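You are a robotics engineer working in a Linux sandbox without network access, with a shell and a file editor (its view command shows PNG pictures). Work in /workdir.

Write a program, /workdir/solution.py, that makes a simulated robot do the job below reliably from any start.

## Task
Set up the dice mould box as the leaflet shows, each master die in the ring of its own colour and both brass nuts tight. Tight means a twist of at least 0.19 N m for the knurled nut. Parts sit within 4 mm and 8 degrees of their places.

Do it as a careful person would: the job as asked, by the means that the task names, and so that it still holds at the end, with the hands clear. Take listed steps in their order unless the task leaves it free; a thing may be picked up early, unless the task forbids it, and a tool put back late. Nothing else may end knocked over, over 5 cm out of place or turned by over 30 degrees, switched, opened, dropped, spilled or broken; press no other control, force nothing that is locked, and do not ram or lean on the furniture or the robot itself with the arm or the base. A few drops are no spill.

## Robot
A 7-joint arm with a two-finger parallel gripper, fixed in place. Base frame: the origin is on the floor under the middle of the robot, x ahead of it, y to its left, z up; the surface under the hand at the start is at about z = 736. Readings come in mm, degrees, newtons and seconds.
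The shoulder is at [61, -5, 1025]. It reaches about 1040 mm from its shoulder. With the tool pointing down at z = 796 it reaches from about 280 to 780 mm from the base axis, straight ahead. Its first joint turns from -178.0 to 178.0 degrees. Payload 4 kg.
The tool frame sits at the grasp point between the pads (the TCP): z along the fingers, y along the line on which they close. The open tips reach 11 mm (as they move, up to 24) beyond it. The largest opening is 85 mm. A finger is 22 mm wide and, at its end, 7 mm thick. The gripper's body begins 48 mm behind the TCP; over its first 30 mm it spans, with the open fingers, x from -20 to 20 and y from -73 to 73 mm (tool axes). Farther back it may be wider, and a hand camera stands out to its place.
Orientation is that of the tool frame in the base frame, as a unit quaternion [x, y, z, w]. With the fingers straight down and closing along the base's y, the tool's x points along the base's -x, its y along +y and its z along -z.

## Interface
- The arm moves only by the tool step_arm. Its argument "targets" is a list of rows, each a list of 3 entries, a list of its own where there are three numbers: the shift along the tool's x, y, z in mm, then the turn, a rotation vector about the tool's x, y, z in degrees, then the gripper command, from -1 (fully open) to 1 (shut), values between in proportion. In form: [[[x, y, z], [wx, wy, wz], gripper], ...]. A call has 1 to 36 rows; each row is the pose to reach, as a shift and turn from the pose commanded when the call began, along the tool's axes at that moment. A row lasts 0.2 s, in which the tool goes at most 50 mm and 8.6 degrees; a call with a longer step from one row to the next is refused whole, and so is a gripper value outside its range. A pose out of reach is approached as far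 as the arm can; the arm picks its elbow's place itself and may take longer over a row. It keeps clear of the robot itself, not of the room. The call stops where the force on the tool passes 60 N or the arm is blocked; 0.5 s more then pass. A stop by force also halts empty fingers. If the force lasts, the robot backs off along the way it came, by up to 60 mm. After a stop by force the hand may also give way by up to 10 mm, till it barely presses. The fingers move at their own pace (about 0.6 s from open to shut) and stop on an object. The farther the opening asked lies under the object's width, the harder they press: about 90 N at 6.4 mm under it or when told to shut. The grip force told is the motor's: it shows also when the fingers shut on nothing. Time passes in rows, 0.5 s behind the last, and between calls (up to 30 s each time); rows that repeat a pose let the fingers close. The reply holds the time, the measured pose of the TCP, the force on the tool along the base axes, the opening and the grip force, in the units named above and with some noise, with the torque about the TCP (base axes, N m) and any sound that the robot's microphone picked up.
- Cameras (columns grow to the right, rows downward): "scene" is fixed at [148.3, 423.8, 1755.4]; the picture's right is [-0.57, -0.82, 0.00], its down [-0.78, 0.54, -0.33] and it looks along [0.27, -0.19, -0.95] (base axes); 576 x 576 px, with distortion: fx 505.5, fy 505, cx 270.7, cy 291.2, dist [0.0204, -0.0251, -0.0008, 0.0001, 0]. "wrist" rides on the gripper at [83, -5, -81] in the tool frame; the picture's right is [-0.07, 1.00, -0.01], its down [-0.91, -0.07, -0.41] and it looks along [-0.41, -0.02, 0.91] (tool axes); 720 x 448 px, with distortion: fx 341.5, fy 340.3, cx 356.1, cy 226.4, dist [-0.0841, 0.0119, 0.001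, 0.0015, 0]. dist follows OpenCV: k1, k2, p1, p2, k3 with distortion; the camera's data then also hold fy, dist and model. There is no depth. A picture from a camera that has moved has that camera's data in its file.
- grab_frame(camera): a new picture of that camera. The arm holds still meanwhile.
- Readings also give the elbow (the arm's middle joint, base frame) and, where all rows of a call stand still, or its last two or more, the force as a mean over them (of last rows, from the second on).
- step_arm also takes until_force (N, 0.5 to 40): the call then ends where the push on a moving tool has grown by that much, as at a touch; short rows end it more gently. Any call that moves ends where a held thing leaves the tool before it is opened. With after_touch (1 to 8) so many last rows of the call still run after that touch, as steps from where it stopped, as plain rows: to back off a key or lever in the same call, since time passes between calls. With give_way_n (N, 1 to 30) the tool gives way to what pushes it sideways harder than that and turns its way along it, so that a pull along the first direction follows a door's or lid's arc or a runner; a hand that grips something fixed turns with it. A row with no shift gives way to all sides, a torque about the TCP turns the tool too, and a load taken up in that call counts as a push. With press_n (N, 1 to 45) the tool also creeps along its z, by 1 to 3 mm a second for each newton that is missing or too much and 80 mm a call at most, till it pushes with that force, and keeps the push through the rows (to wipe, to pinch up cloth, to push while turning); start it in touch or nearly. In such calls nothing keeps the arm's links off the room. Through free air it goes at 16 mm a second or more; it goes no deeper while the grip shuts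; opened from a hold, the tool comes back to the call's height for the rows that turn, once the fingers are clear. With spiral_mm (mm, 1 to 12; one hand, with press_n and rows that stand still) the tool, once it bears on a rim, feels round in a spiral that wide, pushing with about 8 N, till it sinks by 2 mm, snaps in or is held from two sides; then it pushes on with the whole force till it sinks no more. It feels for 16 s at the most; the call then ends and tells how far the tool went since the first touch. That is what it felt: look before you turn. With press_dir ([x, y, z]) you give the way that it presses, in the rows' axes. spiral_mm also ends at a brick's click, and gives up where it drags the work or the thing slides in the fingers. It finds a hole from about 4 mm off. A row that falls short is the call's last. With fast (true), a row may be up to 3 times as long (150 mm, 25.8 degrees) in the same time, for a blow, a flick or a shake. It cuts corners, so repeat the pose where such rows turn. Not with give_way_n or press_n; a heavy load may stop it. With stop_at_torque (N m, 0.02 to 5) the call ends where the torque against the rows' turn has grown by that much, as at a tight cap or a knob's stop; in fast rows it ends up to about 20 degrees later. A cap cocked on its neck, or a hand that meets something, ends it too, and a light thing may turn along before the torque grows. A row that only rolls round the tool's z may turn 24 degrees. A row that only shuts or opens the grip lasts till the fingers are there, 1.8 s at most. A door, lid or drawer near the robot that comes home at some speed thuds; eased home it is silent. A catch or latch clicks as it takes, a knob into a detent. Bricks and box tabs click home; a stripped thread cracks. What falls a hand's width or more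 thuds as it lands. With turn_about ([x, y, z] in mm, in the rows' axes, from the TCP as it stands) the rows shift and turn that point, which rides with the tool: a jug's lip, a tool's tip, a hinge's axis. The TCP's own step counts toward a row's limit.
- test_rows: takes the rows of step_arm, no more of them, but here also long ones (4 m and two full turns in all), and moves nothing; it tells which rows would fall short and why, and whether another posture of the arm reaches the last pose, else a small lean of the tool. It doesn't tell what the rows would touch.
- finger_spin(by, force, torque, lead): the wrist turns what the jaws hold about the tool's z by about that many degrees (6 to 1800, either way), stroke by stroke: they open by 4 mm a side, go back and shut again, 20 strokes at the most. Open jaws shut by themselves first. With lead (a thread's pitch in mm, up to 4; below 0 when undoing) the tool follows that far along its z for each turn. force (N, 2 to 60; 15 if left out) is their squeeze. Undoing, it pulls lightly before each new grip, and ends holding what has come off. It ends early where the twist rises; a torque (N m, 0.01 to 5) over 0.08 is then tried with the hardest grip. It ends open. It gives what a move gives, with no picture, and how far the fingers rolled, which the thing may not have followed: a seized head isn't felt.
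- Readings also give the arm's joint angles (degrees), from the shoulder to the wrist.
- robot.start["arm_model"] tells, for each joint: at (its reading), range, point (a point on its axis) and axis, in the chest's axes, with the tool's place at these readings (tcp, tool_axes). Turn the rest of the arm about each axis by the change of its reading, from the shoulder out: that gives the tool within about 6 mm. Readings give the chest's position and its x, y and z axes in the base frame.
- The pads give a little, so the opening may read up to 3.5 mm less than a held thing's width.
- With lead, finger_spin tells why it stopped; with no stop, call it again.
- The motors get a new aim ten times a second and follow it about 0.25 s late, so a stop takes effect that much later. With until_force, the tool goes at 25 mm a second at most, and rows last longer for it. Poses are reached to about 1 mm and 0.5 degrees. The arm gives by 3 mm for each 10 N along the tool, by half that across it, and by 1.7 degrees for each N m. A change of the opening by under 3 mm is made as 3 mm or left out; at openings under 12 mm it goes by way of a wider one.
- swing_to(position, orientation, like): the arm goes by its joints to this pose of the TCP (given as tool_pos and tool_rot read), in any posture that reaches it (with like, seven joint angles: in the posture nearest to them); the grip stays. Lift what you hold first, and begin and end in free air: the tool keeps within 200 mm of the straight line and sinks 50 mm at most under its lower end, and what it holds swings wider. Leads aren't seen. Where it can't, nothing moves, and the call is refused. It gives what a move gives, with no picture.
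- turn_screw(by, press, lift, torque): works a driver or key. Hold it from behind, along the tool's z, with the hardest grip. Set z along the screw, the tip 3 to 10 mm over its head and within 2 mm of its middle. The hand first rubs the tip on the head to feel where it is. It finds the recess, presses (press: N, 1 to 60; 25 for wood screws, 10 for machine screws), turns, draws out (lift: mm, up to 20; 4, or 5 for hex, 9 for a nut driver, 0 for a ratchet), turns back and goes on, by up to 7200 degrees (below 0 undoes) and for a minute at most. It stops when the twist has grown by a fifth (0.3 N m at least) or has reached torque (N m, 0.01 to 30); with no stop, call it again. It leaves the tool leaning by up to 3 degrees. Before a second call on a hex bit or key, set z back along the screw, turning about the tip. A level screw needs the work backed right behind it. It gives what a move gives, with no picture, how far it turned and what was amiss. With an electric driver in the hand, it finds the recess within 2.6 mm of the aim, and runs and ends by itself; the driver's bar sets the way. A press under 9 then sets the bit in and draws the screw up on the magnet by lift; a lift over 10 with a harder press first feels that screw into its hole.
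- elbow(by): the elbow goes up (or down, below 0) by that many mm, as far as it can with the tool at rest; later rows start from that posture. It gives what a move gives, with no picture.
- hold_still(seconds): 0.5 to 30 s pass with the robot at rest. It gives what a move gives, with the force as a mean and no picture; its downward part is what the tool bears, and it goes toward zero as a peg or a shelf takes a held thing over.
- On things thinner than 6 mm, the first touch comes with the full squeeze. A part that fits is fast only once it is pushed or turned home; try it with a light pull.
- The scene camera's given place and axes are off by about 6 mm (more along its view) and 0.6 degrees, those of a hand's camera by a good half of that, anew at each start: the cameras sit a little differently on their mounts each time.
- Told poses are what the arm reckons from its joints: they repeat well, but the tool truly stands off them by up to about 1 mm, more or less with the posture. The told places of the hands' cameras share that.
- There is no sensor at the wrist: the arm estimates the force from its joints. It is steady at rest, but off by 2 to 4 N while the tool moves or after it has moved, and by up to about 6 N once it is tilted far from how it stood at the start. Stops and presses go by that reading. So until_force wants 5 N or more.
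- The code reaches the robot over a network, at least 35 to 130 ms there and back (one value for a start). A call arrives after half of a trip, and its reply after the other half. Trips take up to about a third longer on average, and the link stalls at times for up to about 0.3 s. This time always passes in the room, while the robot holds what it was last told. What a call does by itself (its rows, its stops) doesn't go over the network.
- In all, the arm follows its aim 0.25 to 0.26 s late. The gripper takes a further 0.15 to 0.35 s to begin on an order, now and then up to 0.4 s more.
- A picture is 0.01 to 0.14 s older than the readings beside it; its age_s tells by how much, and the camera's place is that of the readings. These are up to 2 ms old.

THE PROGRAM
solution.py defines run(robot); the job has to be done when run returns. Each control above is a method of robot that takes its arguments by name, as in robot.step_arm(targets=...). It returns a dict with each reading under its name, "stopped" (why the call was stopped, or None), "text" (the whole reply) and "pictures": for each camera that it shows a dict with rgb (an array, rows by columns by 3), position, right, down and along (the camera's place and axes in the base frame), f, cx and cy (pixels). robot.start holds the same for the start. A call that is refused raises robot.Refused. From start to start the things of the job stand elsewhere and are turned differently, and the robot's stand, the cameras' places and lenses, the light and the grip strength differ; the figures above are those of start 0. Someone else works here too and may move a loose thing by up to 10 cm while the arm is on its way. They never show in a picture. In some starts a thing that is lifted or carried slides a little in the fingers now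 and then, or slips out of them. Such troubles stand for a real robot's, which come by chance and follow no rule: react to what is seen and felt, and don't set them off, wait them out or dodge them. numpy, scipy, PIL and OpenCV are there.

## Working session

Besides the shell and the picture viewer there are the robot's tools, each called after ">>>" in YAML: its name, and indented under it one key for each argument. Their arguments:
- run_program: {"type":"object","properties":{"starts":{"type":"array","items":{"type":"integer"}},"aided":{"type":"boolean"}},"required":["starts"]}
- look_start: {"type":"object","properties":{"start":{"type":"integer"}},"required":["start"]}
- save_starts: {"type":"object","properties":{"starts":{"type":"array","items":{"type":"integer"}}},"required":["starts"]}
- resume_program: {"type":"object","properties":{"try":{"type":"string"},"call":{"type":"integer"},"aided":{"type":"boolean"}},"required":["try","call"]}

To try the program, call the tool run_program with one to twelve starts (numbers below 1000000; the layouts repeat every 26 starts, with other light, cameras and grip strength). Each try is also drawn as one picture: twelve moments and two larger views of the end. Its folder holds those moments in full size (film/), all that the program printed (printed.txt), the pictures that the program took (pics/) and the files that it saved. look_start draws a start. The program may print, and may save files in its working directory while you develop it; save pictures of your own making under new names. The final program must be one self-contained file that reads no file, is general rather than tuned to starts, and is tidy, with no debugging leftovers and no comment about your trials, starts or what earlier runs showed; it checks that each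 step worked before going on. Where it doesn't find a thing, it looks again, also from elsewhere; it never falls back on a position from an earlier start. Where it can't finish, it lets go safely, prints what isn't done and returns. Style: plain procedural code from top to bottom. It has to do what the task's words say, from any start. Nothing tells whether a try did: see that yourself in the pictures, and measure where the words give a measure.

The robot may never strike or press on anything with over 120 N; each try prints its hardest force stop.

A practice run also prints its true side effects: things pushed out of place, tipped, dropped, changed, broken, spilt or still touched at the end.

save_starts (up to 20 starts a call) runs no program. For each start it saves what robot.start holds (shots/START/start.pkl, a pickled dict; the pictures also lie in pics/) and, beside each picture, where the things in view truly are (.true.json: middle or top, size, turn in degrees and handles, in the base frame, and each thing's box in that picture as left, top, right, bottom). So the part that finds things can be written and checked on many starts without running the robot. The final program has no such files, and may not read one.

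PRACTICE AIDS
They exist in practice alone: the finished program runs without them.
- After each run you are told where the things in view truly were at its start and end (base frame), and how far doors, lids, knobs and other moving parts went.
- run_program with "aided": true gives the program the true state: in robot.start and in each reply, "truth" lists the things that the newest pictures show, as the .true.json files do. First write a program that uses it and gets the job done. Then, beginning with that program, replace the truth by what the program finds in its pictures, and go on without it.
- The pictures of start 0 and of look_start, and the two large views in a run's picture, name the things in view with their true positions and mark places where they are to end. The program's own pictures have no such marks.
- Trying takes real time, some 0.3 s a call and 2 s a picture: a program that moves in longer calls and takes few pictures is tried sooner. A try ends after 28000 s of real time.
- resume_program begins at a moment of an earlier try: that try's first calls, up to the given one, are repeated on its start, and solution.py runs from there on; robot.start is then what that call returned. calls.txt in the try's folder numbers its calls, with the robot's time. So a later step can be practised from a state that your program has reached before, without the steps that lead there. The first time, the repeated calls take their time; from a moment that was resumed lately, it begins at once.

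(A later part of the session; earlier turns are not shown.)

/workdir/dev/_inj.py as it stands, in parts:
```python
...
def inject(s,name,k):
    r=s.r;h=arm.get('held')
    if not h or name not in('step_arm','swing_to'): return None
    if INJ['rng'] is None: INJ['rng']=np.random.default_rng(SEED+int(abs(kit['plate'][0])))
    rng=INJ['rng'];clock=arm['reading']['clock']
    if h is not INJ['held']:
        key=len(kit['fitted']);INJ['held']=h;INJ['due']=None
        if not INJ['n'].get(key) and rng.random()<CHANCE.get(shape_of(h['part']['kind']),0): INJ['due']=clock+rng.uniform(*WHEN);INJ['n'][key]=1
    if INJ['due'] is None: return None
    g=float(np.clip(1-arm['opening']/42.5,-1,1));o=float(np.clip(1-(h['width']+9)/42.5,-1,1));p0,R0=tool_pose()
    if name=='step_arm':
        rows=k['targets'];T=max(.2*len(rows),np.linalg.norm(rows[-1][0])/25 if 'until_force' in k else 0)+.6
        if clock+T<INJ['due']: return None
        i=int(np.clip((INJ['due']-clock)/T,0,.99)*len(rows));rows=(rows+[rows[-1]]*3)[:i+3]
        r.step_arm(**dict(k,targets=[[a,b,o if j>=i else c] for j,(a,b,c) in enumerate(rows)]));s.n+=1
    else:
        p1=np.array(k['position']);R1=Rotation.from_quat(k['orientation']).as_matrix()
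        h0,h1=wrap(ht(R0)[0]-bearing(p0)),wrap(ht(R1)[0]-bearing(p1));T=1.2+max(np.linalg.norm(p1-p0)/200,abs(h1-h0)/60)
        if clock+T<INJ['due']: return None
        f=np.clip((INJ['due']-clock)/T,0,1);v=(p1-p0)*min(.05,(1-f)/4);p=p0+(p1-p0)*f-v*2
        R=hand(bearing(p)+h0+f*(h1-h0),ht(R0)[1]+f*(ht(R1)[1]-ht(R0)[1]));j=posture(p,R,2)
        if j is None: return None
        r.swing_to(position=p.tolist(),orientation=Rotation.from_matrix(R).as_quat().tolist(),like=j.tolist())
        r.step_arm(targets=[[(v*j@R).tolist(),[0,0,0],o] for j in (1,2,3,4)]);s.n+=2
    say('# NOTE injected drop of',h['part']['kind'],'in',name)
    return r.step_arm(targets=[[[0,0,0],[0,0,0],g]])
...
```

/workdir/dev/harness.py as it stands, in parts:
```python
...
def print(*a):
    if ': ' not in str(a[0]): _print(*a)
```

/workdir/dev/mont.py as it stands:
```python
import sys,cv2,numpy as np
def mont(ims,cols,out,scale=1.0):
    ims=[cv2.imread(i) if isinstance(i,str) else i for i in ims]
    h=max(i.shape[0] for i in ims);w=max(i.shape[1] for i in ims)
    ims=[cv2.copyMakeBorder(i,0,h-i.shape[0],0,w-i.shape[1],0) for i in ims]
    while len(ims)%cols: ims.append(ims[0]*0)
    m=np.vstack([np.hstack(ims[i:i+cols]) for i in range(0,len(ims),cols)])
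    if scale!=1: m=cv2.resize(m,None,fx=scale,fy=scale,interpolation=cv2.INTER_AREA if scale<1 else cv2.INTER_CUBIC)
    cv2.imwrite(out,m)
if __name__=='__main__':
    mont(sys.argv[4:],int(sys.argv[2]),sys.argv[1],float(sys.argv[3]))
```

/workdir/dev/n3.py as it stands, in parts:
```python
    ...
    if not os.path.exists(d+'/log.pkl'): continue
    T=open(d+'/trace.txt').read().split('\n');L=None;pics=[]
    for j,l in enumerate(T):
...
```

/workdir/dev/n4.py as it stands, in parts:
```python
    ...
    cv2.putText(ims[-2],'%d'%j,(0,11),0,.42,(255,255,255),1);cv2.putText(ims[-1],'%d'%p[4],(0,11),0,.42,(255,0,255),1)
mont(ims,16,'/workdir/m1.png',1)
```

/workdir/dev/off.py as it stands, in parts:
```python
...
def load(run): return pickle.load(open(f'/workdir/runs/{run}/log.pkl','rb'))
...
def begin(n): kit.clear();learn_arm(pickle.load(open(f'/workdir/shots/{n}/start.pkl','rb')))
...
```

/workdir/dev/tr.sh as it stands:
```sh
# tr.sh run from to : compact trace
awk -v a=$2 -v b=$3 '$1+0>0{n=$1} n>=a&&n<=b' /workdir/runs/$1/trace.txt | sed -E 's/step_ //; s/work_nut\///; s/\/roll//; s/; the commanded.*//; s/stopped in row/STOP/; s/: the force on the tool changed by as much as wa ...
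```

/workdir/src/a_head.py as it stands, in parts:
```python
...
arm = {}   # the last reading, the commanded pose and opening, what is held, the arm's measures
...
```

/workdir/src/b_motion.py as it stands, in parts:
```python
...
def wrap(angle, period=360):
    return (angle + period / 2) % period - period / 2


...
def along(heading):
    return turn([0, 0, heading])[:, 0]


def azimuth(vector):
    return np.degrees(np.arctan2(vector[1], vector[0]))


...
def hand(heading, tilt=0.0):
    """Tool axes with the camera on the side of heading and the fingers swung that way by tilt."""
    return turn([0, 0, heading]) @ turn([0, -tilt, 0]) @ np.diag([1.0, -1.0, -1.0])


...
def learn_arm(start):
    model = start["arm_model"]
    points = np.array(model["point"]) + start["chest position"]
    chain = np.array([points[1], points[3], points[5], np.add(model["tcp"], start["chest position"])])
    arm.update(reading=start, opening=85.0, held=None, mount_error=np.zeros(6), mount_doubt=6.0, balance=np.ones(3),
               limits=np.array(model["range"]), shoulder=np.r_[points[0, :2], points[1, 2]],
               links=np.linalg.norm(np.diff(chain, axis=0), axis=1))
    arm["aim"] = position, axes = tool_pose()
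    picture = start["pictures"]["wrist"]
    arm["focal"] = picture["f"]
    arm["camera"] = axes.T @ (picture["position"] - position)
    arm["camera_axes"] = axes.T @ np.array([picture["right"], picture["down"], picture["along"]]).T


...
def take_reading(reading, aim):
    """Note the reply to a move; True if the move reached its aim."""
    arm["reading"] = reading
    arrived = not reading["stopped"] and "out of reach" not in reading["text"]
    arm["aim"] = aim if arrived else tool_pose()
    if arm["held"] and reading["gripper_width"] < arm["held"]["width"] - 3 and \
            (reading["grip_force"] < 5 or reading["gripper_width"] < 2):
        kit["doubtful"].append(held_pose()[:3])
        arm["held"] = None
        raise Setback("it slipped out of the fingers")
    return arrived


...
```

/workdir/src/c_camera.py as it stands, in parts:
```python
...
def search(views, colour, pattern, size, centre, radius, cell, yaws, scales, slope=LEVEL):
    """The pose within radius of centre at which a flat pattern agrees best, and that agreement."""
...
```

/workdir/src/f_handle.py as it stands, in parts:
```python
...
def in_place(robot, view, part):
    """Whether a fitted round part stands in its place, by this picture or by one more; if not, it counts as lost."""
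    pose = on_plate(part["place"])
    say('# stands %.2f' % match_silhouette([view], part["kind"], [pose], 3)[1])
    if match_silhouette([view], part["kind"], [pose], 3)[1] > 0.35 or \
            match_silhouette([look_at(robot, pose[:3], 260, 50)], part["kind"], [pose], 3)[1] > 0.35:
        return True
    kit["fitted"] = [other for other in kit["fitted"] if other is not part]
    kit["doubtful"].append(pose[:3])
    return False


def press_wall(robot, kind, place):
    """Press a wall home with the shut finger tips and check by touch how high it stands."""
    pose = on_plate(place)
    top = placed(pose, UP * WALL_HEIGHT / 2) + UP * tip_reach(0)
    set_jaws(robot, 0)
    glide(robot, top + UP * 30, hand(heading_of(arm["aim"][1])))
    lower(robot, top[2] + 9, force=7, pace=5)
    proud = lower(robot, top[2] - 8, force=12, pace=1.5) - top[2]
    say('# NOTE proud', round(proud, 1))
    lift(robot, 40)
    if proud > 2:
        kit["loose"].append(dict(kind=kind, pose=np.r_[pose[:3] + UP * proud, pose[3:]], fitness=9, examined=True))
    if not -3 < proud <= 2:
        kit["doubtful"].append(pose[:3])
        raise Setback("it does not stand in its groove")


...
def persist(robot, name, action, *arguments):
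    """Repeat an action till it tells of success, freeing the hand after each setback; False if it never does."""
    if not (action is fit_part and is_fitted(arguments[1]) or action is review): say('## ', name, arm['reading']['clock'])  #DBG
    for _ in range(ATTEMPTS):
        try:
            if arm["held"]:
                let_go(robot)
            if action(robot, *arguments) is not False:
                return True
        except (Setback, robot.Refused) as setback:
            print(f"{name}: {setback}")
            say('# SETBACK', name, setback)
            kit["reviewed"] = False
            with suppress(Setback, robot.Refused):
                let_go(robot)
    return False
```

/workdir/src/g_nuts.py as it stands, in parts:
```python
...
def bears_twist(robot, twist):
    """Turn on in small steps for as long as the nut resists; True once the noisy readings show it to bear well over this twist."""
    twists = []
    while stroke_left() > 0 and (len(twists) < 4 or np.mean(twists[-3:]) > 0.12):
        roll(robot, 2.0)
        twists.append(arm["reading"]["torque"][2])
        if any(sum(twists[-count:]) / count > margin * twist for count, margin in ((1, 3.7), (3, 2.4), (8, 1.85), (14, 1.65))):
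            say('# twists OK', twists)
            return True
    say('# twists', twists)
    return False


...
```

>>> run_program:
  starts: [200,201,202,203,204,205,206,207]

```text
start 200: the program ran to its end; ended at 1995 s after 949 calls; force stops 0; side effects: the hand isn't clear of mould wall2; picture: runs/028_start200/film.png
truly, at the start (base frame, mm): mould plate middle [450.0, 162.0, 772.0], turned -160.0 degrees; four-sided master die middle [851.0, 397.0, 748.0], turned -27.0 degrees; six-sided master die middle [597.0, 350.0, 753.0], turned -83.0 degrees; eight-sided master die middle [690.0, 251.0, 752.0], turned 22.0 degrees; ten-sided master die middle [453.0, 500.0, 751.0], turned 150.0 degrees; percentile master die middle [475.0, -5.0, 751.0], turned 152.0 degrees; twelve-sided master die middle [405.0, 435.0, 751.0], turned -168.0 degrees; twenty-sided master die middle [397.0, 374.0, 752.0], turned 118.0 degrees; register cone middle [376.0, 337.0, 742.0], turned -89.0 degrees; register cone middle [363.0, 365.0, 742.0], turned 127.0 degrees; register cone middle [700.0, 290.0, 742.0], turned 92.0 degrees; register cone middle [613.0, 244.0, 742.0], turned -70.0 degrees; short mould wall middle [513.0, -166.0, 762.0], turned -89.0 degrees; short mould wall middle [553.0, -165.0, 762.0], turned -89.0 degrees; long mould wall middle [593.0, -164.0, 762.0], turned -89.0 degrees; long mould wall middle [633.0, -163.0, 762.0], turned -89.0 degrees
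truly, at the end (base frame, mm): mould plate middle [450.0, 162.0, 772.0], turned -160.0 degrees; four-sided master die middle [492.0, 198.0, 760.0], turned -45.0 degrees; six-sided master die middle [460.0, 186.0, 764.0], turned -148.0 degrees; eight-sided master die middle [428.0, 174.0, 763.0], turned -24.0 degrees; ten-sided master die middle [395.0, 163.0, 763.0], turned 104.0 degrees; percentile master die middle [488.0, 157.0, 763.0], turned 178.0 degrees; twelve-sided master die middle [457.0, 145.0, 763.0], turned 160.0 degrees; twenty-sided master die middle [424.0, 134.0, 763.0], turned 179.0 degrees; register cone middle [394.0, 103.0, 753.0], turned -148.0 degrees; register cone middle [440.0, 246.0, 737.0], turned 152.0 degrees; register cone middle [368.0, 172.0, 753.0], turned 43.0 degrees; register cone middle [532.0, 153.0, 753.0], turned -75.0 degrees; short mould wall middle [513.0, -166.0, 762.0], turned -89.0 degrees; short mould wall middle [553.0, -165.0, 762.0], turned -89.0 degrees; long mould wall middle [594.0, -165.0, 762.0], turned -89.0 degrees; long mould wall middle [616.0, -159.0, 766.0], turned -89.0 degrees
GAVE UP fitting a cone
GAVE UP fitting a long wall
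real 1521

start 201: the program ran to its end; ended at 3493 s after 1724 calls; force stops 0; side effects: none; picture: runs/028_start201/film.png
truly, at the start (base frame, mm): mould plate middle [547.0, 211.0, 773.0], turned -77.0 degrees; four-sided master die middle [483.0, 509.0, 751.0], turned 76.0 degrees; six-sided master die middle [465.0, 397.0, 755.0], turned -52.0 degrees; eight-sided master die middle [606.0, 472.0, 754.0], turned 10.0 degrees; ten-sided master die middle [419.0, 445.0, 754.0], turned -140.0 degrees; percentile master die middle [749.0, 503.0, 754.0], turned -52.0 degrees; twelve-sided master die middle [414.0, 189.0, 754.0], turned 152.0 degrees; twenty-sided master die middle [385.0, 102.0, 754.0], turned -155.0 degrees; register cone middle [624.0, 542.0, 745.0], turned -158.0 degrees; register cone middle [790.0, 228.0, 745.0], turned 38.0 degrees; register cone middle [590.0, 431.0, 745.0], turned -152.0 degrees; register cone middle [543.0, 443.0, 745.0], turned -95.0 degrees; short mould wall middle [535.0, -76.0, 764.0], turned -85.0 degrees; short mould wall middle [574.0, -73.0, 764.0], turned -85.0 degrees; long mould wall middle [613.0, -69.0, 764.0], turned -85.0 degrees; long mould wall middle [652.0, -65.0, 764.0], turned -85.0 degrees
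truly, at the end (base frame, mm): mould plate middle [548.0, 212.0, 773.0], turned -77.0 degrees; four-sided master die middle [520.0, 257.0, 762.0], turned 86.0 degrees; six-sided master die middle [527.0, 224.0, 766.0], turned 4.0 degrees; eight-sided master die middle [534.0, 191.0, 765.0], turned 72.0 degrees; ten-sided master die middle [542.0, 159.0, 765.0], turned -138.0 degrees; percentile master die middle [559.0, 249.0, 765.0], turned 35.0 degrees; twelve-sided master die middle [566.0, 215.0, 765.0], turned -164.0 degrees; twenty-sided master die middle [573.0, 183.0, 766.0], turned 113.0 degrees; register cone middle [600.0, 150.0, 756.0], turned 170.0 degrees; register cone middle [568.0, 289.0, 756.0], turned 34.0 degrees; register cone middle [529.0, 134.0, 756.0], turned 93.0 degrees; register cone middle [498.0, 273.0, 756.0], turned -22.0 degrees; short mould wall middle [531.0, 294.0, 768.0], turned 12.0 degrees; short mould wall middle [567.0, 130.0, 768.0], turned 13.0 degrees; long mould wall middle [501.0, 201.0, 768.0], turned 103.0 degrees; long mould wall middle [596.0, 222.0, 768.0], turned 103.0 degrees
The mould box is set up and both nuts are tight.
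real 3215

start 202: the program ran to its end; ended at 225 s after 148 calls; force stops 0; side effects: none; picture: runs/028_start202/film.png
truly, at the start (base frame, mm): mould plate middle [532.0, 219.0, 789.0], turned -98.0 degrees; four-sided master die middle [609.0, 672.0, 765.0], turned -54.0 degrees; six-sided master die middle [384.0, 336.0, 769.0], turned 58.0 degrees; eight-sided master die middle [646.0, 457.0, 768.0], turned 128.0 degrees; ten-sided master die middle [439.0, 242.0, 768.0], turned -177.0 degrees; percentile master die middle [306.0, 528.0, 768.0], turned -17.0 degrees; twelve-sided master die middle [719.0, 370.0, 768.0], turned 27.0 degrees; twenty-sided master die middle [629.0, 623.0, 769.0], turned 28.0 degrees; register cone middle [368.0, 173.0, 758.0], turned -111.0 degrees; register cone middle [444.0, 469.0, 758.0], turned -60.0 degrees; register cone middle [599.0, 417.0, 758.0], turned 18.0 degrees; register cone middle [373.0, 472.0, 758.0], turned -53.0 degrees; short mould wall middle [488.0, -50.0, 779.0], turned -91.0 degrees; short mould wall middle [530.0, -51.0, 779.0], turned -91.0 degrees; long mould wall middle [572.0, -52.0, 779.0], turned -91.0 degrees; long mould wall middle [613.0, -52.0, 779.0], turned -91.0 degrees
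truly, at the end (base frame, mm): mould plate middle [532.0, 219.0, 789.0], turned -98.0 degrees; four-sided master die middle [609.0, 672.0, 765.0], turned -54.0 degrees; six-sided master die middle [384.0, 336.0, 769.0], turned 58.0 degrees; eight-sided master die middle [646.0, 457.0, 768.0], turned 128.0 degrees; ten-sided master die middle [439.0, 242.0, 768.0], turned -177.0 degrees; percentile master die middle [306.0, 528.0, 768.0], turned -17.0 degrees; twelve-sided master die middle [719.0, 370.0, 768.0], turned 27.0 degrees; twenty-sided master die middle [279.0, 406.0, 769.0], turned -18.0 degrees; register cone middle [368.0, 173.0, 758.0], turned -111.0 degrees; register cone middle [444.0, 469.0, 758.0], turned -60.0 degrees; register cone middle [599.0, 417.0, 758.0], turned 18.0 degrees; register cone middle [373.0, 472.0, 758.0], turned -53.0 degrees; short mould wall middle [488.0, -50.0, 779.0], turned -91.0 degrees; short mould wall middle [530.0, -51.0, 779.0], turned -91.0 degrees; long mould wall middle [572.0, -52.0, 779.0], turned -91.0 degrees; long mould wall middle [613.0, -52.0, 779.0], turned -91.0 degrees
GAVE UP fitting the purple die
GAVE UP fitting the blue die
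real 186

start 203: the program ran to its end; ended at 2650 s after 1208 calls; force stops 0; side effects: none; picture: runs/028_start203/film.png
truly, at the start (base frame, mm): mould plate middle [464.0, 3.0, 779.0], turned -172.0 degrees; four-sided master die middle [573.0, 149.0, 755.0], turned 106.0 degrees; six-sided master die middle [501.0, 212.0, 760.0], turned -106.0 degrees; eight-sided master die middle [863.0, 290.0, 759.0], turned 86.0 degrees; ten-sided master die middle [811.0, 267.0, 758.0], turned 98.0 degrees; percentile master die middle [522.0, 430.0, 758.0], turned -91.0 degrees; twelve-sided master die middle [612.0, 224.0, 758.0], turned 73.0 degrees; twenty-sided master die middle [504.0, 327.0, 759.0], turned 154.0 degrees; register cone middle [646.0, 433.0, 749.0], turned -4.0 degrees; register cone middle [410.0, 115.0, 749.0], turned -92.0 degrees; register cone middle [689.0, 199.0, 749.0], turned 9.0 degrees; register cone middle [547.0, 288.0, 749.0], turned 168.0 degrees; short mould wall middle [488.0, -235.0, 770.0], turned -93.0 degrees; short mould wall middle [529.0, -237.0, 770.0], turned -93.0 degrees; long mould wall middle [571.0, -240.0, 770.0], turned -93.0 degrees; long mould wall middle [613.0, -242.0, 770.0], turned -93.0 degrees
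truly, at the end (base frame, mm): mould plate middle [464.0, 3.0, 779.0], turned -172.0 degrees; four-sided master die middle [542.0, 132.0, 755.0], turned 106.0 degrees; six-sided master die middle [479.0, 25.0, 772.0], turned -124.0 degrees; eight-sided master die middle [444.0, 20.0, 771.0], turned 110.0 degrees; ten-sided master die middle [408.0, 15.0, 770.0], turned 75.0 degrees; percentile master die middle [502.0, -11.0, 770.0], turned 113.0 degrees; twelve-sided master die middle [467.0, -16.0, 770.0], turned 151.0 degrees; twenty-sided master die middle [431.0, -21.0, 771.0], turned 111.0 degrees; register cone middle [546.0, -25.0, 761.0], turned -34.0 degrees; register cone middle [383.0, 31.0, 761.0], turned -148.0 degrees; register cone middle [393.0, -46.0, 761.0], turned -16.0 degrees; register cone middle [535.0, 52.0, 761.0], turned -44.0 degrees; short mould wall middle [424.0, -472.0, 787.0], turned 62.0 degrees; short mould wall middle [375.0, -9.0, 774.0], turned -82.0 degrees; long mould wall middle [456.0, 55.0, 774.0], turned 8.0 degrees; long mould wall middle [471.0, -49.0, 774.0], turned 8.0 degrees
GAVE UP fitting the red die
GAVE UP fitting a short wall
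real 1992

start 204: the program ran to its end; ended at 3100 s after 1482 calls; force stops 0; side effects: none; picture: runs/028_start204/film.png
truly, at the start (base frame, mm): mould plate middle [202.0, -445.0, 789.0], turned 107.0 degrees; four-sided master die middle [632.0, -348.0, 766.0], turned -179.0 degrees; six-sided master die middle [602.0, -403.0, 771.0], turned -112.0 degrees; eight-sided master die middle [541.0, -238.0, 770.0], turned -114.0 degrees; ten-sided master die middle [647.0, -558.0, 769.0], turned -129.0 degrees; percentile master die middle [336.0, -428.0, 769.0], turned 130.0 degrees; twelve-sided master die middle [521.0, -325.0, 769.0], turned -174.0 degrees; twenty-sided master die middle [565.0, -509.0, 770.0], turned 178.0 degrees; register cone middle [452.0, -436.0, 760.0], turned 158.0 degrees; register cone middle [334.0, -564.0, 760.0], turned -29.0 degrees; register cone middle [412.0, -459.0, 760.0], turned 0.0 degrees; register cone middle [369.0, -384.0, 760.0], turned -51.0 degrees; short mould wall middle [58.0, -662.0, 780.0], turned -141.0 degrees; short mould wall middle [82.0, -693.0, 780.0], turned -141.0 degrees; long mould wall middle [107.0, -723.0, 780.0], turned -141.0 degrees; long mould wall middle [131.0, -754.0, 780.0], turned -141.0 degrees
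truly, at the end (base frame, mm): mould plate middle [275.0, -679.0, 789.0], turned -76.0 degrees; four-sided master die middle [245.0, -635.0, 777.0], turned 169.0 degrees; six-sided master die middle [253.0, -667.0, 782.0], turned 29.0 degrees; eight-sided master die middle [261.0, -700.0, 781.0], turned 17.0 degrees; ten-sided master die middle [270.0, -733.0, 780.0], turned 54.0 degrees; percentile master die middle [284.0, -643.0, 780.0], turned -68.0 degrees; twelve-sided master die middle [292.0, -675.0, 781.0], turned -34.0 degrees; twenty-sided master die middle [301.0, -708.0, 781.0], turned 18.0 degrees; register cone middle [257.0, -758.0, 771.0], turned 45.0 degrees; register cone middle [328.0, -740.0, 771.0], turned 19.0 degrees; short mould wall middle [296.0, -761.0, 783.0], turned -166.0 degrees; long mould wall middle [228.0, -691.0, 783.0], turned 104.0 degrees; long mould wall middle [322.0, -668.0, 783.0], turned 104.0 degrees; clamp frame middle [275.0, -679.0, 818.0], turned 104.0 degrees; knurled nut middle [250.0, -576.0, 825.0], turned -158.0 degrees; knurled nut middle [301.0, -782.0, 825.0], turned -118.0 degrees
The mould box is set up and both nuts are tight.
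real 2827

start 205: the program ran to its end; ended at 3231 s after 1582 calls; force stops 0; side effects: mould wall3 on the floor; picture: runs/028_start205/film.png
truly, at the start (base frame, mm): mould plate middle [284.0, -437.0, 782.0], turned 4.0 degrees; four-sided master die middle [220.0, -311.0, 757.0], turned -12.0 degrees; six-sided master die middle [621.0, -238.0, 762.0], turned 54.0 degrees; eight-sided master die middle [434.0, -734.0, 761.0], turned 10.0 degrees; ten-sided master die middle [494.0, -448.0, 760.0], turned 85.0 degrees; percentile master die middle [571.0, -318.0, 760.0], turned 135.0 degrees; twelve-sided master die middle [664.0, -489.0, 760.0], turned -41.0 degrees; twenty-sided master die middle [525.0, -530.0, 761.0], turned -120.0 degrees; register cone middle [600.0, -598.0, 750.0], turned 11.0 degrees; register cone middle [452.0, -596.0, 750.0], turned 151.0 degrees; register cone middle [527.0, -435.0, 750.0], turned -131.0 degrees; register cone middle [477.0, -554.0, 750.0], turned -126.0 degrees; short mould wall middle [-6.0, -472.0, 771.0], turned -177.0 degrees; short mould wall middle [-3.0, -514.0, 771.0], turned -177.0 degrees; long mould wall middle [-1.0, -556.0, 771.0], turned -177.0 degrees; long mould wall middle [1.0, -598.0, 771.0], turned -177.0 degrees
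truly, at the end (base frame, mm): mould plate middle [283.0, -436.0, 782.0], turned 4.0 degrees; four-sided master die middle [231.0, -461.0, 769.0], turned 155.0 degrees; six-sided master die middle [266.0, -458.0, 774.0], turned 113.0 degrees; eight-sided master die middle [303.0, -456.0, 773.0], turned 76.0 degrees; ten-sided master die middle [339.0, -453.0, 772.0], turned 95.0 degrees; percentile master die middle [246.0, -420.0, 772.0], turned 141.0 degrees; twelve-sided master die middle [282.0, -417.0, 772.0], turned -146.0 degrees; twenty-sided master die middle [318.0, -415.0, 773.0], turned -127.0 degrees; register cone middle [209.0, -482.0, 762.0], turned 135.0 degrees; register cone middle [203.0, -403.0, 762.0], turned 122.0 degrees; register cone middle [358.0, -392.0, 762.0], turned -143.0 degrees; register cone middle [364.0, -470.0, 762.0], turned -113.0 degrees; short mould wall middle [192.0, -445.0, 776.0], turned -86.0 degrees; short mould wall middle [374.0, -432.0, 776.0], turned -86.0 degrees; long mould wall middle [279.0, -384.0, 776.0], turned 4.0 degrees; clamp frame middle [284.0, -437.0, 814.0], turned -176.0 degrees
GAVE UP fitting a long wall
real 2517

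start 206: the program ran to its end; ended at 1528 s after 739 calls; force stops 0; side effects: none; picture: runs/028_start206/film.png
truly, at the start (base frame, mm): mould plate middle [583.0, 119.0, 781.0], turned -86.0 degrees; four-sided master die middle [719.0, 504.0, 758.0], turned 93.0 degrees; six-sided master die middle [643.0, 300.0, 762.0], turned -8.0 degrees; eight-sided master die middle [498.0, 445.0, 762.0], turned 105.0 degrees; ten-sided master die middle [503.0, 272.0, 761.0], turned 176.0 degrees; percentile master die middle [757.0, 436.0, 761.0], turned -114.0 degrees; twelve-sided master die middle [539.0, 487.0, 761.0], turned 113.0 degrees; twenty-sided master die middle [454.0, 215.0, 762.0], turned 39.0 degrees; register cone middle [643.0, 431.0, 752.0], turned 180.0 degrees; register cone middle [479.0, 595.0, 752.0], turned 126.0 degrees; register cone middle [819.0, 432.0, 752.0], turned 171.0 degrees; register cone middle [401.0, 110.0, 752.0], turned 154.0 degrees; short mould wall middle [572.0, -152.0, 772.0], turned -87.0 degrees; short mould wall middle [611.0, -150.0, 772.0], turned -87.0 degrees; long mould wall middle [650.0, -148.0, 772.0], turned -87.0 degrees; long mould wall middle [689.0, -146.0, 772.0], turned -87.0 degrees
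truly, at the end (base frame, mm): mould plate middle [583.0, 119.0, 781.0], turned -86.0 degrees; four-sided master die middle [794.0, 512.0, 752.0], turned 49.0 degrees; six-sided master die middle [563.0, 134.0, 774.0], turned 58.0 degrees; register cone middle [463.0, 473.0, 748.0], turned 90.0 degrees; short mould wall middle [572.0, -152.0, 772.0], turned -87.0 degrees; short mould wall middle [611.0, -150.0, 772.0], turned -87.0 degrees; long mould wall middle [650.0, -148.0, 772.0], turned -87.0 degrees; long mould wall middle [689.0, -146.0, 772.0], turned -87.0 degrees; clamp frame middle [767.0, 131.0, 751.0], turned -81.0 degrees; knurled nut middle [421.0, 258.0, 751.0], turned 49.0 degrees
GAVE UP fitting the red die
GAVE UP fitting a cone
real 1185

start 207: the program ran to its end; ended at 3174 s after 1530 calls; force stops 0; side effects: none; picture: runs/028_start207/film.png
truly, at the start (base frame, mm): mould plate middle [551.0, -58.0, 778.0], turned -80.0 degrees; four-sided master die middle [759.0, 357.0, 754.0], turned 127.0 degrees; six-sided master die middle [830.0, 126.0, 758.0], turned 45.0 degrees; eight-sided master die middle [577.0, 342.0, 757.0], turned -5.0 degrees; ten-sided master die middle [400.0, 125.0, 757.0], turned 136.0 degrees; percentile master die middle [492.0, 390.0, 757.0], turned 114.0 degrees; twelve-sided master die middle [594.0, 142.0, 757.0], turned -113.0 degrees; twenty-sided master die middle [831.0, 275.0, 758.0], turned -96.0 degrees; register cone middle [863.0, 105.0, 747.0], turned -81.0 degrees; register cone middle [388.0, 168.0, 747.0], turned -114.0 degrees; register cone middle [674.0, 151.0, 747.0], turned -167.0 degrees; register cone middle [420.0, 35.0, 747.0], turned 154.0 degrees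; short mould wall middle [529.0, -298.0, 768.0], turned -90.0 degrees; short mould wall middle [570.0, -298.0, 768.0], turned -90.0 degrees; long mould wall middle [612.0, -298.0, 768.0], turned -90.0 degrees; long mould wall middle [654.0, -298.0, 768.0], turned -90.0 degrees
truly, at the end (base frame, mm): mould plate middle [552.0, -57.0, 778.0], turned -80.0 degrees; four-sided master die middle [522.0, -8.0, 766.0], turned 12.0 degrees; six-sided master die middle [529.0, -43.0, 770.0], turned -47.0 degrees; eight-sided master die middle [535.0, -78.0, 769.0], turned -149.0 degrees; ten-sided master die middle [541.0, -114.0, 769.0], turned 96.0 degrees; percentile master die middle [564.0, -18.0, 769.0], turned 23.0 degrees; twelve-sided master die middle [571.0, -54.0, 769.0], turned -178.0 degrees; twenty-sided master die middle [577.0, -89.0, 770.0], turned -32.0 degrees; register cone middle [577.0, 25.0, 759.0], turned -93.0 degrees; register cone middle [442.0, 192.0, 742.0], turned -67.0 degrees; register cone middle [604.0, -126.0, 759.0], turned -172.0 degrees; register cone middle [527.0, -139.0, 759.0], turned -146.0 degrees; short mould wall middle [537.0, 31.0, 772.0], turned -170.0 degrees; short mould wall middle [568.0, -146.0, 772.0], turned -170.0 degrees; long mould wall middle [500.0, -66.0, 772.0], turned -80.0 degrees; long mould wall middle [603.0, -48.0, 772.0], turned -80.0 degrees
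GAVE UP fitting a cone
real 2493
```

```bash
cd /workdir; cat dev/t9a.out dev/t9b.out | grep -E "LOOP|FAIL" | cut -c1-200; python3 dev/sum.py 028 | grep -v -E "heard|NOTE turned" | sed 's/NOTE injected drop of/DROP/; s/ in s[a-z_]*$//; s/SETBACK fitting//' | cut -c1-120 | awk '{ if ($2=="DROP") printf "%s", $0; else print "\n" $0 }' | grep -v '^$'
```

```text
10 nut [587.39 171.52 830.11   0.    90.   336.88] r562 floor 69 gap 19 1:0>0 3:0>0 3:0>0 3:0>0 3:0>0 3:0>0 3:0>0 3:0>0 LOOP
[(('nut', 'LOOP'), 1), (('nut', 2), 31), (('nut', 3), 9), (('nut', 4), 16), (('nut', 5), 3)] 134.27200055122375
== 028_start200
  47 DROP purple  49 DROP purple
  86 NOTE refused swing [ 104.42 32.16 0. 117.67 69.39 59.59 -144.36]
  87 NOTE refused swing [ 104.42 32.16 0. 117.67 69.39 59.59 -144.36]
  152 DROP pink  269 DROP orange  387 DROP cone
  475  a cone it was not found
  504  a cone it was not found
  751 NOTE GAVE UP fitting a cone
  764 DROP long wall
  784  a long wall the fingers did not get hold of it
  804  a long wall the fingers did not get hold of it
  946 NOTE GAVE UP fitting a long wall
  stands min 0.43 pecks 2 1 1 1 1 1 1 1 1 1 proud nan
== 028_start201
  44 DROP purple
  75 NOTE refused swing None
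  76  the purple die the arm did not get there
  77 NOTE refused swing None
  86 NOTE refused swing [ 101.41 31.65 0. 108.64 60.72 55.89 -129.64]
  87 NOTE refused swing [ 101.41 31.65 0. 108.64 60.72 55.89 -129.64]
  87 NOTE refused swing [ 98.31 27.32 0. 120.1 77.92 46.04 -135.1 ]
  176 DROP pink  281 DROP green  438 DROP red  440 DROP red  517 DROP cone  582 DROP cone
  675  a cone the fingers did not get hold of it
  715 DROP cone
  836  a cone it is not where it was seen
  915  a cone it is not where it was seen
  1045 DROP long wall
  1093 NOTE refused swing [ 86.18 45.69 0. 90.76 70.26 81.1 -136.36]
  1094 NOTE refused swing [ 86.18 45.69 0. 90.76 70.26 81.1 -136.36]
  1243 DROP frame  1297 DROP nut  1392 DROP nut
  1422 NOTE refused swing [ 90.39 57.48 0. 69.73 68.26 75.63 -124.72]
  1422 NOTE refused swing [64.31 42.4 0. 68.8 -4.13 52.09 13.21]
  stands min 0.52 pecks 1 1 1 1 1 1 1 1 5 3 1 1 1 1 1 1 2 3 proud -0.6 0.3 0.1 0.1
== 028_start202
  47 DROP purple  49 DROP purple
  85  the purple die the arm did not get there
  88  the purple die the arm did not get there
  108 NOTE GAVE UP fitting the purple die
  110  the blue die the arm did not get there
  114  the blue die the arm did not get there
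  148 NOTE GAVE UP fitting the blue dieTraceback (most recent call last):
  File "/workdir/dev/sum.py", line 17, in <module>
    tr=col('# short',1);n=[int(a) for a,b in zip(tr,tr[1:]+[1]) if b==1]
                           ~~~^^^
ValueError: cannot convert float NaN to integer
```

```bash
cd /workdir && cat dev/t9a.out | tail -3 | cut -c1-200; cat > dev/sum.py <<'E'
# short report of runs: sum.py prefix [v]
import sys,glob,re,numpy as np
for d in sorted(glob.glob(f'/workdir/runs/{sys.argv[1]}*')):
    try: T=open(d+'/trace.txt').read().split('\n')
    except FileNotFoundError: continue
    print('==',d.split('/')[-1]);stp='';last='';ev={}
    def nums(l): return [float(x) for x in re.findall(r'-?\d+\.?\d*(?:e-?\d+)?',l)]
    def col(p,i): return [nums(l)[i] for l in T if l.startswith(p)] or [-1]
    def flush():
        if ev: print(' ',stp+':','; '.join(f'{k}@{v[0]}'+(f'x{len(v)}' if len(v)>1 else '') for k,v in ev.items()))
        ev.clear()
    for l in T:
        e=None
        if l.startswith('## '): flush();stp=' '.join(l[4:].replace('fitting ','').replace('the ','').split()[:-1])
        if l[:1].isdigit(): last=l.split()[0]
        if l.startswith('# SETBACK'): e=re.sub(r'^.*? (it |the (arm|fingers|nut|plate) |there )',r'\1',l[17:])[:40].replace('it slipped out of the fingers','slip')
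        elif l.startswith('# twists') and len(sys.argv)>2: e=l[2:]
        elif l.startswith('# NOTE') and 'proud' not in l and 'turned' not in l: e=' '.join(l.split()[2:4 if 'refused' in l or 'GAVE' in l else 3])
        elif 'PIC' in l and 'rearrange/take' in l: e='move'
        elif 'stopped' in l and not any(s in l for s in('as much as was asked','torque grew','left the tool')): e=l[l.index('stopped'):][:60]
        elif 'heard' in l and 'slip' not in ev and 'injected' not in ev and 'left the tool' not in l: e=l[l.index('heard'):][:20]
        if e: ev.setdefault(e,[]).append(last)
    flush()
    tr=col('# short',1);n=[int(a) for a,b in zip(tr,tr[1:]+[1]) if b==1]
    print('  stands min %.2f'%min(col('# stands',0)),'pecks',*[a for a in n if a>1],'proud',*col('# NOTE proud',0))
E
python3 dev/sum.py 028
```

```text
11 red [507.89 227.9  741.66   0.    90.   330.23] r513 floor 0 gap 4 11:5>5 8:-15>64 2:0>0
11 purple [558.11 -73.71 741.66   0.    90.   183.42] r484 floor 0 gap 10 2:0>0 5:-15>64 1:0>0
[(('cone', 2), 21), (('cone', 3), 21), (('die', 2), 50), (('die', 3), 28)] 111.77912092208862
== 028_start200
  purple die: injected@47x2; slip@51; move@74; refused swing@86x3
  pink die: injected@152; slip@155
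  orange die: injected@269; slip@272
  red die: move@314
  a cone: injected@387; slip@390
  a cone: it was not found@475x10; GAVE UP@751
  a long wall: injected@764; slip@766; the fingers did not get hold of it@784x9; move@801x8; GAVE UP@946
  stands min 0.43 pecks 2 proud -1
== 028_start201
  purple die: injected@44; slip@47; move@70; refused swing@75x7; the arm did not get there@76
  pink die: move@144x3; injected@176; slip@178
  green die: injected@281; slip@283; move@306
  yellow die: move@367
  red die: injected@438x2; slip@442; move@465
  a cone: injected@517; slip@519; move@529
  a cone: injected@582; slip@585; move@595
  a cone: move@672x4; the fingers did not get hold of it@675; injected@715; slip@717
  a cone: move@836x6; it is not where it was seen@836x3; injected@890; slip@892
  a long wall: injected@1045; slip@1048; move@1064x3; refused swing@1093x2
  a frame: injected@1243; slip@1245
  a nut: move@1294x2; injected@1297; slip@1299
  a nut: move@1386x2; injected@1392; slip@1394; refused swing@1422x2
  stands min 0.52 pecks 5 3 2 3 proud -0.6 0.3 0.1 0.1
== 028_start202
  purple die: move@44x2; injected@47x2; slip@51; the arm did not get there@85x8; GAVE UP@108
  blue die: the arm did not get there@110x10; GAVE UP@148
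  stands min -1.00 pecks proud -1
== 028_start203
  blue die: injected@65; slip@67; move@90x2; refused swing@123
  pink die: injected@172x2; slip@176; move@199
  green die: move@247; injected@253; slip@255
  yellow die: move@311x3; slip@345x2; refused swing@372; injected@372
  red die: injected@468; slip@470; refused swing@485x2; it is not where it was seen@494x9; GAVE UP@681
  a cone: injected@714; slip@717; move@727
  a cone: move@807x2; refused swing@812x4; the arm did not get there@814x2; slip@849
  a long wall: injected@953; slip@956
  a short wall: injected@1029; slip@1031x2; drag@1043x6; move@1115x3; refused swing@1199; GAVE UP@1205
  stands min 0.42 pecks 2 proud 0.0 -0.2 -0.4
== 028_start204
  purple die: injected@45; slip@48
  green die: move@131x3; injected@136; slip@139
  red die: injected@295; slip@298; move@321; refused swing@326x2
  a cone: injected@376; slip@379; move@402x2
  a cone: injected@503; slip@506
  a cone: injected@553; slip@555; move@578x8; it is not where it was seen@578; the fingers did not get hold of it@684x4; refused swing@758x3
  a long wall: injected@872; slip@875
  a short wall: injected@949; slip@952; drag@964x2; move@1002x2
  a frame: it is not where it was seen@1099; injected@1119; slip@1121
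  a nut: injected@1207; slip@1210; move@1232
  stands min 0.48 pecks proud -0.2 -0.3 -0.4 -0.6
== 028_start205
  blue die: move@64x4; it is not where it was seen@64; injected@92; slip@95; refused swing@165
  green die: injected@232; slip@235; refused swing@250x11; drag@254; move@282; the arm did not get there@289x4
  yellow die: move@381
  red die: injected@454; slip@457; drag@475; move@503x2
  a cone: move@639x3; injected@643; slip@645
  a long wall: injected@751; slip@754x2; move@770x2; refused swing@798x6
  a long wall: move@867x3; refused swing@883x16; drag@888; injected@923; slip@925; it was not found@1033x6; GAVE UP@1347
  a frame: injected@1411; slip@1413
  a nut: injected@1460; slip@1462
  a nut: move@1518
  stands min 0.34 pecks proud 0.0 0.3 0.1
== 028_start206
  pink die: move@82; injected@115; slip@118
  red die: move@234; injected@238; slip@240; there is no room for the fingers@257x9; GAVE UP@275
  a cone: move@279
  a cone: move@327; injected@332; slip@335
  a cone: move@377x3; it is not where it was seen@377; injected@393; slip@395
  a cone: move@479x8; it is not where it was seen@479x3; the fingers did not get hold of it@579x2; injected@635; slip@638; it was not found@737; GAVE UP@739
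  stands min 0.42 pecks 2 proud -1
== 028_start207
  purple die: move@42x3; injected@46; slip@48; refused swing@103x4; the arm did not get there@105x2
  yellow die: injected@233; slip@236
  orange die: move@283x3; injected@288; slip@291
  red die: move@389x3; slip@422; it did not go into its seat@667
  a cone: injected@741; slip@744; move@754
  a cone: injected@806; slip@808
  a cone: move@868x10; injected@873; slip@876x2; the fingers did not get hold of it@901x3; it is not where it was seen@1004x5; GAVE UP@1098
  a short wall: injected@1164; slip@1167; move@1183x3; refused swing@1212
  a short wall: injected@1284; slip@1287; move@1303x3; refused swing@1332
  a frame: injected@1403; slip@1405
  stands min 0.47 pecks 2 39 2 2 8 proud -0.3 -0.1 -0.2 -0.0
```

```bash
cd /workdir && sh dev/tr.sh 028_start202 72 92 330 | cut -c1-330; echo; sh dev/tr.sh 028_start201 73 90 300
```

```text
72 rearrange/take {'uf': 20} p 614.2 607.5 817.8 h 78.8 29.9 -0.1 F 1.7 -0.1 -0.2 T 0.06 0.3 0.33 w 33.1 0.1
73 PIC 20 rearrange/take
# locate purple [619.8  634.65 746.95   0.     0.     0.  ] moved [ 0.24 -0.64] fit [-0.46  0.76] agree 0.73 share 0.81
74 rearrange/take  p 616.7 614.8 808.2 h 78.6 30.0 0.1 F 1.2 -0.5 -1.6 T 0.1 0.14 0.09 w 33.1 0.0
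75 rearrange/take {'uf': 9} p 619.0 631.7 774.4 h 78.8 29.9 -0.1 F -0.6 -1.2 0.4 T 0.05 -0.07 0.16 w 33.1 0.1
76 rearrange/take/set_jaws  p 618.8 631.9 775.4 h 78.8 29.9 -0.1 F 0.2 -1.4 0.2 T 0.1 0.08 0.14 w 21.4 28.7
77 rearrange/take/lift  p 618.8 631.4 794.1 h 78.7 29.8 0.0 F 1.9 0.2 -1.2 T 0.16 0.31 0.22 w 21.4 29.3
78 rearrange/set_down  p 615.7 627.4 919.7 h 78.8 29.9 -0.1 F 1.9 0.4 -0.2 T -0.02 0.3 0.23 w 21.4 29.1
79 swing rearrange/set_down  p 275.9 405.4 919.7 h 32.0 29.9 0.0 F 2.7 1.1 -0.2 T -0.04 0.45 0.23 w 21.4 28.5
80 rearrange/set_down {'uf': 20} p 276.1 405.1 795.0 h 32.0 29.9 0.0 F 3.1 -0.4 -0.2 T 0.14 0.41 0.42 w 21.4 28.8
81 rearrange/set_down/lower {'uf': 5} p 277.2 405.6 775.0 h 32.0 29.9 0.0 F 2.1 1.0 -1.8 T -0.04 0.24 0.2 w 21.4 28.7 STOP 13
82 rearrange/set_down/release/set_jaws  p 277.0 405.3 775.0 h 32.0 29.9 0.0 F 1.6 1.0 -1.3 T 0.02 0.19 0.24 w 29.6 0.1
83 rearrange/set_down/release  p 253.1 390.3 823.0 h 32.0 29.9 0.0 F 2.4 2.4 -2.0 T -0.21 0.22 0.03 w 29.6 0.1
84 choose/pick_out/examine/set_jaws  p 253.2 390.3 822.9 h 32.0 29.9 0.0 F 2.3 2.4 -1.9 T -0.21 0.22 0.03 w 85.0 0.0
85 choose/pick_out/examine  p 253.2 390.3 822.9 h 32.0 29.9 0.0 F 2.4 2.5 -2.0 T -0.22 0.21 0.02 w 85.0 0.0 out of reach, approached as far as the arm can: row 1 (row 1: the arm would meet the robot's body; short by 24.0 mm and 0.0 degrees)
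# SETBACK fitting the purple die the arm did not get there
86 let_go/set_jaws  p 253.2 390.3 822.9 h 32.0 29.9 0.0 F 2.4 2.5 -1.9 T -0.22 0.22 0.02 w 85.0 0.0
87 let_go/lift  p 253.2 390.3 822.9 h 32.0 29.9 0.0 F 2.3 2.4 -1.9 T -0.21 0.21 0.02 w 85.0 0.1 out of reach, approached as far as the arm can: row 1 (row 1: the arm would meet the robot's body; short by 7.0 mm and 0.0 degrees)
88 choose/survey/look_round  p 253.2 390.3 822.9 h 32.0 29.9 0.0 F 2.4 2.5 -2.0 T -0.22 0.21 0.02 w 85.0 0.0 out of reach, approached as far as the arm can: row 1 (row 1: the arm would meet the robot's body; short by 30.0 mm and 0.0 degrees)
# SETBACK fitting the purple die the arm did not get there
89 let_go/set_jaws  p 253.2 390.3 822.9 h 32.0 29.9 0.0 F 2.4 2.6 -2.0 T -0.23 0.21 0.02 w 85.0 0.1
90 let_go/lift  p 253.2 390.3 822.9 h 32.0 29.9 0.0 F 2.3 2.5 -2.0 T -0.22 0.2 0.02 w 85.0 0.0 out of reach, approached as far as the arm can: row 1 (row 1: the arm would meet the robot's body; short by 7.0 mm and 0.0 degrees)
91 choose/survey/look_round  p 253.2 390.3 822.9 h 32.0 29.9 0.0 F 2.3 2.5 -1.9 T -0.22 0.2 0.01 w 85.0 0.0 out of reach, approached as far as the arm can: row 1 (row 1: the arm would meet the robot's body; short by 30.0 mm and 0.0 degrees)
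# SETBACK fitting the purple die the arm did not get there
92 let_go/set_jaws  p 253.2 390.3 822.9 h 32.0 29.9 0.0 F 2.3 2.5 -1.9 T -0.21 0.21 0.03 w 85.0 0.1

73 rearrange/take/set_jaws  p 433.4 90.9 762.9 h -10.4 -20.1 -0.1 F -1.5 0.4 0.0 T 0.07 -0.18 0.09 w 20.5 29.5
74 rearrange/take/lift  p 433.7 91.1 782.3 h -10.4 -20.1 -0.1 F 0.2 0.4 -1.3 T 0.03 0.03 0.03 w 20.5 26.2
75 rearrange/set_down  p 434.0 91.1 929.6 h -10.4 -20.1 -0.1 F -0.4 0.9 -1.3 T -0.1 -0.05 -0.04 w 20.5 26.4
# NOTE refused swing None
76 rearrange/set_down  p 305.5 318.3 930.1 h 21.5 53.9 -2.8 F 0.9 -0.9 -1.5 T -0.2 -0.02 -0.09 w 20.5 26.7 out of reach, approached as far as the arm can: row 11 (row 11: joint 4 at its end (1 is at the shoulder); short by 15.0 mm and 5.0 degrees)
# SETBACK fitting the purple die the arm did not get there
77 let_go/lift  p 305.6 318.5 949.9 h 21.5 53.9 -3.2 F 1.3 0.3 -1.4 T -0.35 -0.02 -0.37 w 20.5 25.7
# NOTE refused swing None
78 let_go/set_down  p 310.3 300.3 949.8 h 19.7 53.9 -3.3 F 1.0 0.7 -2.6 T -0.23 -0.14 -0.24 w 20.5 26.4 out of reach, approached as far as the arm can: row 1 (row 1: joint 4 at its end (1 is at the shoulder); short by 11.0 mm and 1.0 degrees)
79 let_go/lift  p 310.3 300.9 969.8 h 19.5 53.9 -3.3 F 0.9 -0.4 -2.9 T -0.07 0.03 -0.12 w 20.5 26.3
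# NOTE refused swing None
80 let_go/set_down  p 287.7 488.8 921.9 h 64.9 53.8 -3.1 F 1.6 0.9 -2.2 T 0.08 0.02 0.28 w 20.5 26.2
81 let_go/set_down {'uf': 20} p 287.4 488.1 779.8 h 64.9 53.8 -3.1 F 1.7 -0.4 -1.8 T 0.12 0.11 0.2 w 20.5 26.8
82 let_go/set_down/lower {'uf': 5} p 287.4 488.3 761.4 h 64.9 53.8 -3.1 F 1.6 -0.6 -0.3 T -0.11 -0.06 0.29 w 20.5 26.1 STOP 13
83 let_go/set_down/release/set_jaws  p 287.3 488.3 761.4 h 64.9 53.8 -3.1 F 1.6 -0.4 -0.7 T -0.12 -0.06 0.29 w 29.2 0.0
84 let_go/set_down/release  p 270.8 446.4 793.6 h 65.0 53.9 -3.1 F 1.5 1.0 -2.9 T 0.09 0.07 -0.07 w 29.2 0.1
85 choose/pick_out/examine/set_jaws  p 270.5 446.9 794.0 h 65.0 53.5 -3.4 F 1.3 0.3 -2.4 T 0.22 0.09 0.11 w 85.3 0.0
86 choose/pick_out/examine  p 269.8 447.5 928.0 h 64.9 53.4 -3.4 F 1.4 -0.7 -3.0 T 0.23 0.18 0.02 w 85.3 0.1
# NOTE refused swing [ 101.41   31.65    0.    108.64   60.72   55.89 -129.64]
87 swing choose/pick_out/examine  p 231.1 459.4 927.9 h 40.3 50.3 0.0 F 0.3 0.1 -3.0 T -0.07 0.07 -0.24 w 85.3 0.1
# NOTE refused swing [ 101.41   31.65    0.    108.64   60.72   55.89 -129.64]
# NOTE refused swing [  98.31   27.32    0.    120.1    77.92   46.04 -135.1 ]
88 choose/pick_out/examine  p 212.3 465.2 926.8 h 27.7 48.2 0.1 F 1.1 0.0 -2.1 T -0.09 0.08 -0.06 w 85.3 0.0
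# NOTE refused swing [ 101.41   31.65    0.    108.64   60.72   55.89 -129.64]
89 choose/pick_out/examine  p 192.2 471.3 927.2 h 15.0 46.5 0.1 F 1.5 0.0 -2.2 T -0.06 0.03 -0.01 w 85.3 0.0
90 choose/pick_out/examine  p 192.7 472.0 877.8 h 15.0 46.6 0.1 F 1.2 1.4 -1.8 T -0.14 0.2 -0.27 w 85.3 0.1
```

```bash
cd /workdir && head -c 600 runs/028_start201/calls.txt; grep -i -h refus runs/028_start201/calls.txt | head -3; cd dev; cat > a1.py <<'E'
from off import *
import re
rows=[]
for d in sorted(glob.glob('/workdir/runs/02[278]_*')):
    try: T=open(d+'/trace.txt').read().split('\n')
    except: continue
    n=int(d.split('start')[-1]);begin(n%26)
    for l in T:
        m=re.search(r' p (\S+) (\S+) (\S+) h (\S+) (\S+) (\S+)',l)
        if m and l[0].isdigit():
            v=list(map(float,m.groups()));w=np.array(v[:3])-arm['links'][2]*hand(v[3],v[4])[:,2]-arm['shoulder']
            rows.append([np.hypot(*w[:2]),w[2],azimuth(w),v[4],wrap(v[3]-azimuth(w)),"robot's body" in l,'out of reach' in l,n])
print(arm['links'],arm['shoulder'],arm['limits'].tolist())
R=np.unique(np.round(rows),axis=0)
print(R[R[:,5]>0].astype(int));print();print(R[(R[:,6]==0)&(R[:,0]<300)][:25].astype(int))
E
python3 a1.py
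```

```text
1 6.7 s swing_to
2 6.7 s grab_frame
3 9.2 s swing_to
4 9.3 s grab_frame
5 11.7 s swing_to
6 11.8 s grab_frame
7 14.3 s swing_to
8 14.3 s grab_frame
9 16.5 s swing_to
10 16.6 s grab_frame
11 18.6 s swing_to
12 18.6 s grab_frame
13 20.8 s swing_to
14 20.9 s grab_frame
15 24.0 s swing_to
16 24.0 s grab_frame
17 33.2 s swing_to
18 34.2 s step_arm
19 34.3 s grab_frame
20 35.1 s step_arm
21 38.0 s swing_to
22 38.1 s grab_frame
23 42.7 s swing_to
24 43.5 s step_arm
25 43.6 s grab_frame
26 44.4 s step_arm
27 51.6 s swing_to
28 51.6 s grab_frame
29 54.2 s swing_to
30 55.0 s step_arm
31 55.1 s grab_fram[420.8  314.43 309.5 ] [  60.     0.  1024.9] [[-175.0, 175.0], [-126.0, 126.0], [-175.0, 175.0], [2.0, 145.0], [-175.0, 175.0], [-117.0, 117.0], [-175.0, 175.0]]
[[315  66  79  30 -47   1   1 202]]

[[ 180  262  -80   25    8    0    0  204]
 [ 181  262  -80   25    8    0    0  204]
 [ 181  262  -79   25    8    0    0  204]
 [ 202  140  -38   63   -7    0    0  205]
 [ 202  314    3   23    2    0    0  207]
 [ 203  313    3   23    2    0    0  207]
 [ 205  137  -35   62   -5    0    0  205]
 [ 208  130  -38   63   -7    0    0  205]
 [ 217  108  -37   63   -6    0    0  205]
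 [ 218  127   86   54  -67    0    0  201]
 [ 219  207 -108   29   -5    0    0  205]
 [ 222  161   18   23    2    0    0  207]
 [ 222  172   18   23    1    0    0  207]
 [ 223  169   18   23    1    0    0  207]
 [ 225   88  -36   63   -4    0    0  205]
 [ 227  107   87   54  -65    0    0  201]
 [ 228  174   13   21    1    0    0  201]
 [ 228  186   13   21    1    0    0  201]
 [ 228  338  -84   25    7    0    0  204]
 [ 229  185   13   21    1    0    0  201]
 [ 229  338  -84   25    7    0    0  204]
 [ 230   63   75   63  -54    0    0  207]
 [ 230   68  -35   63   -4    0    0  205]
 [ 231   65   64   63  -49    0    0  203]
 [ 232  216   -1   27    1    0    0  203]]
```

```bash
cd /workdir/dev; cat > a2.py <<'E'
from off import *
import re
import matplotlib;matplotlib.use('Agg')
E
python3 a2.py 2>&1 | tail -1; cat > a2.py <<'E'
from off import *
import re
ims=[]
for d in sorted(glob.glob('/workdir/runs/028_*')):
    T=open(d+'/trace.txt').read().split('\n')
    n=int(d.split('start')[-1]);begin(n%26);sc=json.load(open(sorted(glob.glob(d+'/pics/*scene.json'))[0]))
    im=np.zeros((300,320,3),np.uint8)
    def pt(p,c,r=1): cv2.circle(im,(int(160-p[1]/4),int(220-p[0]/4)),r,c,-1)
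    bad=[]
    for l in T:
        m=re.search(r' p (\S+) (\S+) (\S+) h (\S+) (\S+) (\S+)',l)
        if m and l[0].isdigit():
            v=list(map(float,m.groups()));w=np.array(v[:3])-arm['links'][2]*hand(v[3],v[4])[:,2];pt(w,(0,200,0))
            if "robot's body" in l: bad.append((w,(255,0,255)))
        if 'refused swing [' in l:
            j=np.radians([float(x) for x in re.findall(r'-?\d+\.\d*',l)]);r=420.8*np.sin(j[1])+314.4*np.sin(j[1]+j[3]);bad.append((arm['shoulder']+r*along(np.degrees(j[0])),(0,0,255)))
    for w,c in bad: pt(w,c,2)
    pt(sc['position'],(255,255,0),5);pt([0,0],(255,255,255),5);cv2.putText(im,str(n),(3,15),0,.5,(255,255,255));ims.append(im);print(n,sc['position'],sc['along'])
ims+=[cv2.resize(cv2.imread(sorted(glob.glob(f'/workdir/runs/028_start{n}/pics/*scene.png'))[0]),(300,300)) for n in (201,202,204,205)]
mont(ims,4,'/workdir/m1.png',1)
E
python3 a2.py
```

```text
ModuleNotFoundError: No module named 'matplotlib'
200 [340.3, 294.7, 1824.1] [0.1644, -0.0673, -0.9841]
201 [399.1, 448.1, 1758.4] [0.1342, -0.2338, -0.963]
202 [347.1, 82.6, 1844.3] [0.1776, 0.1619, -0.9707]
203 [268.3, 68.0, 1775.5] [0.2744, 0.0378, -0.9609]
204 [252.4, -295.9, 1790.2] [0.0925, -0.2138, -0.9725]
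205 [817.6, -392.6, 1670.0] [-0.5485, -0.0867, -0.8317]
206 [344.3, 278.9, 1804.4] [0.191, -0.1556, -0.9692]
207 [335.5, 92.9, 1832.2] [0.1709, -0.1052, -0.9797]
```

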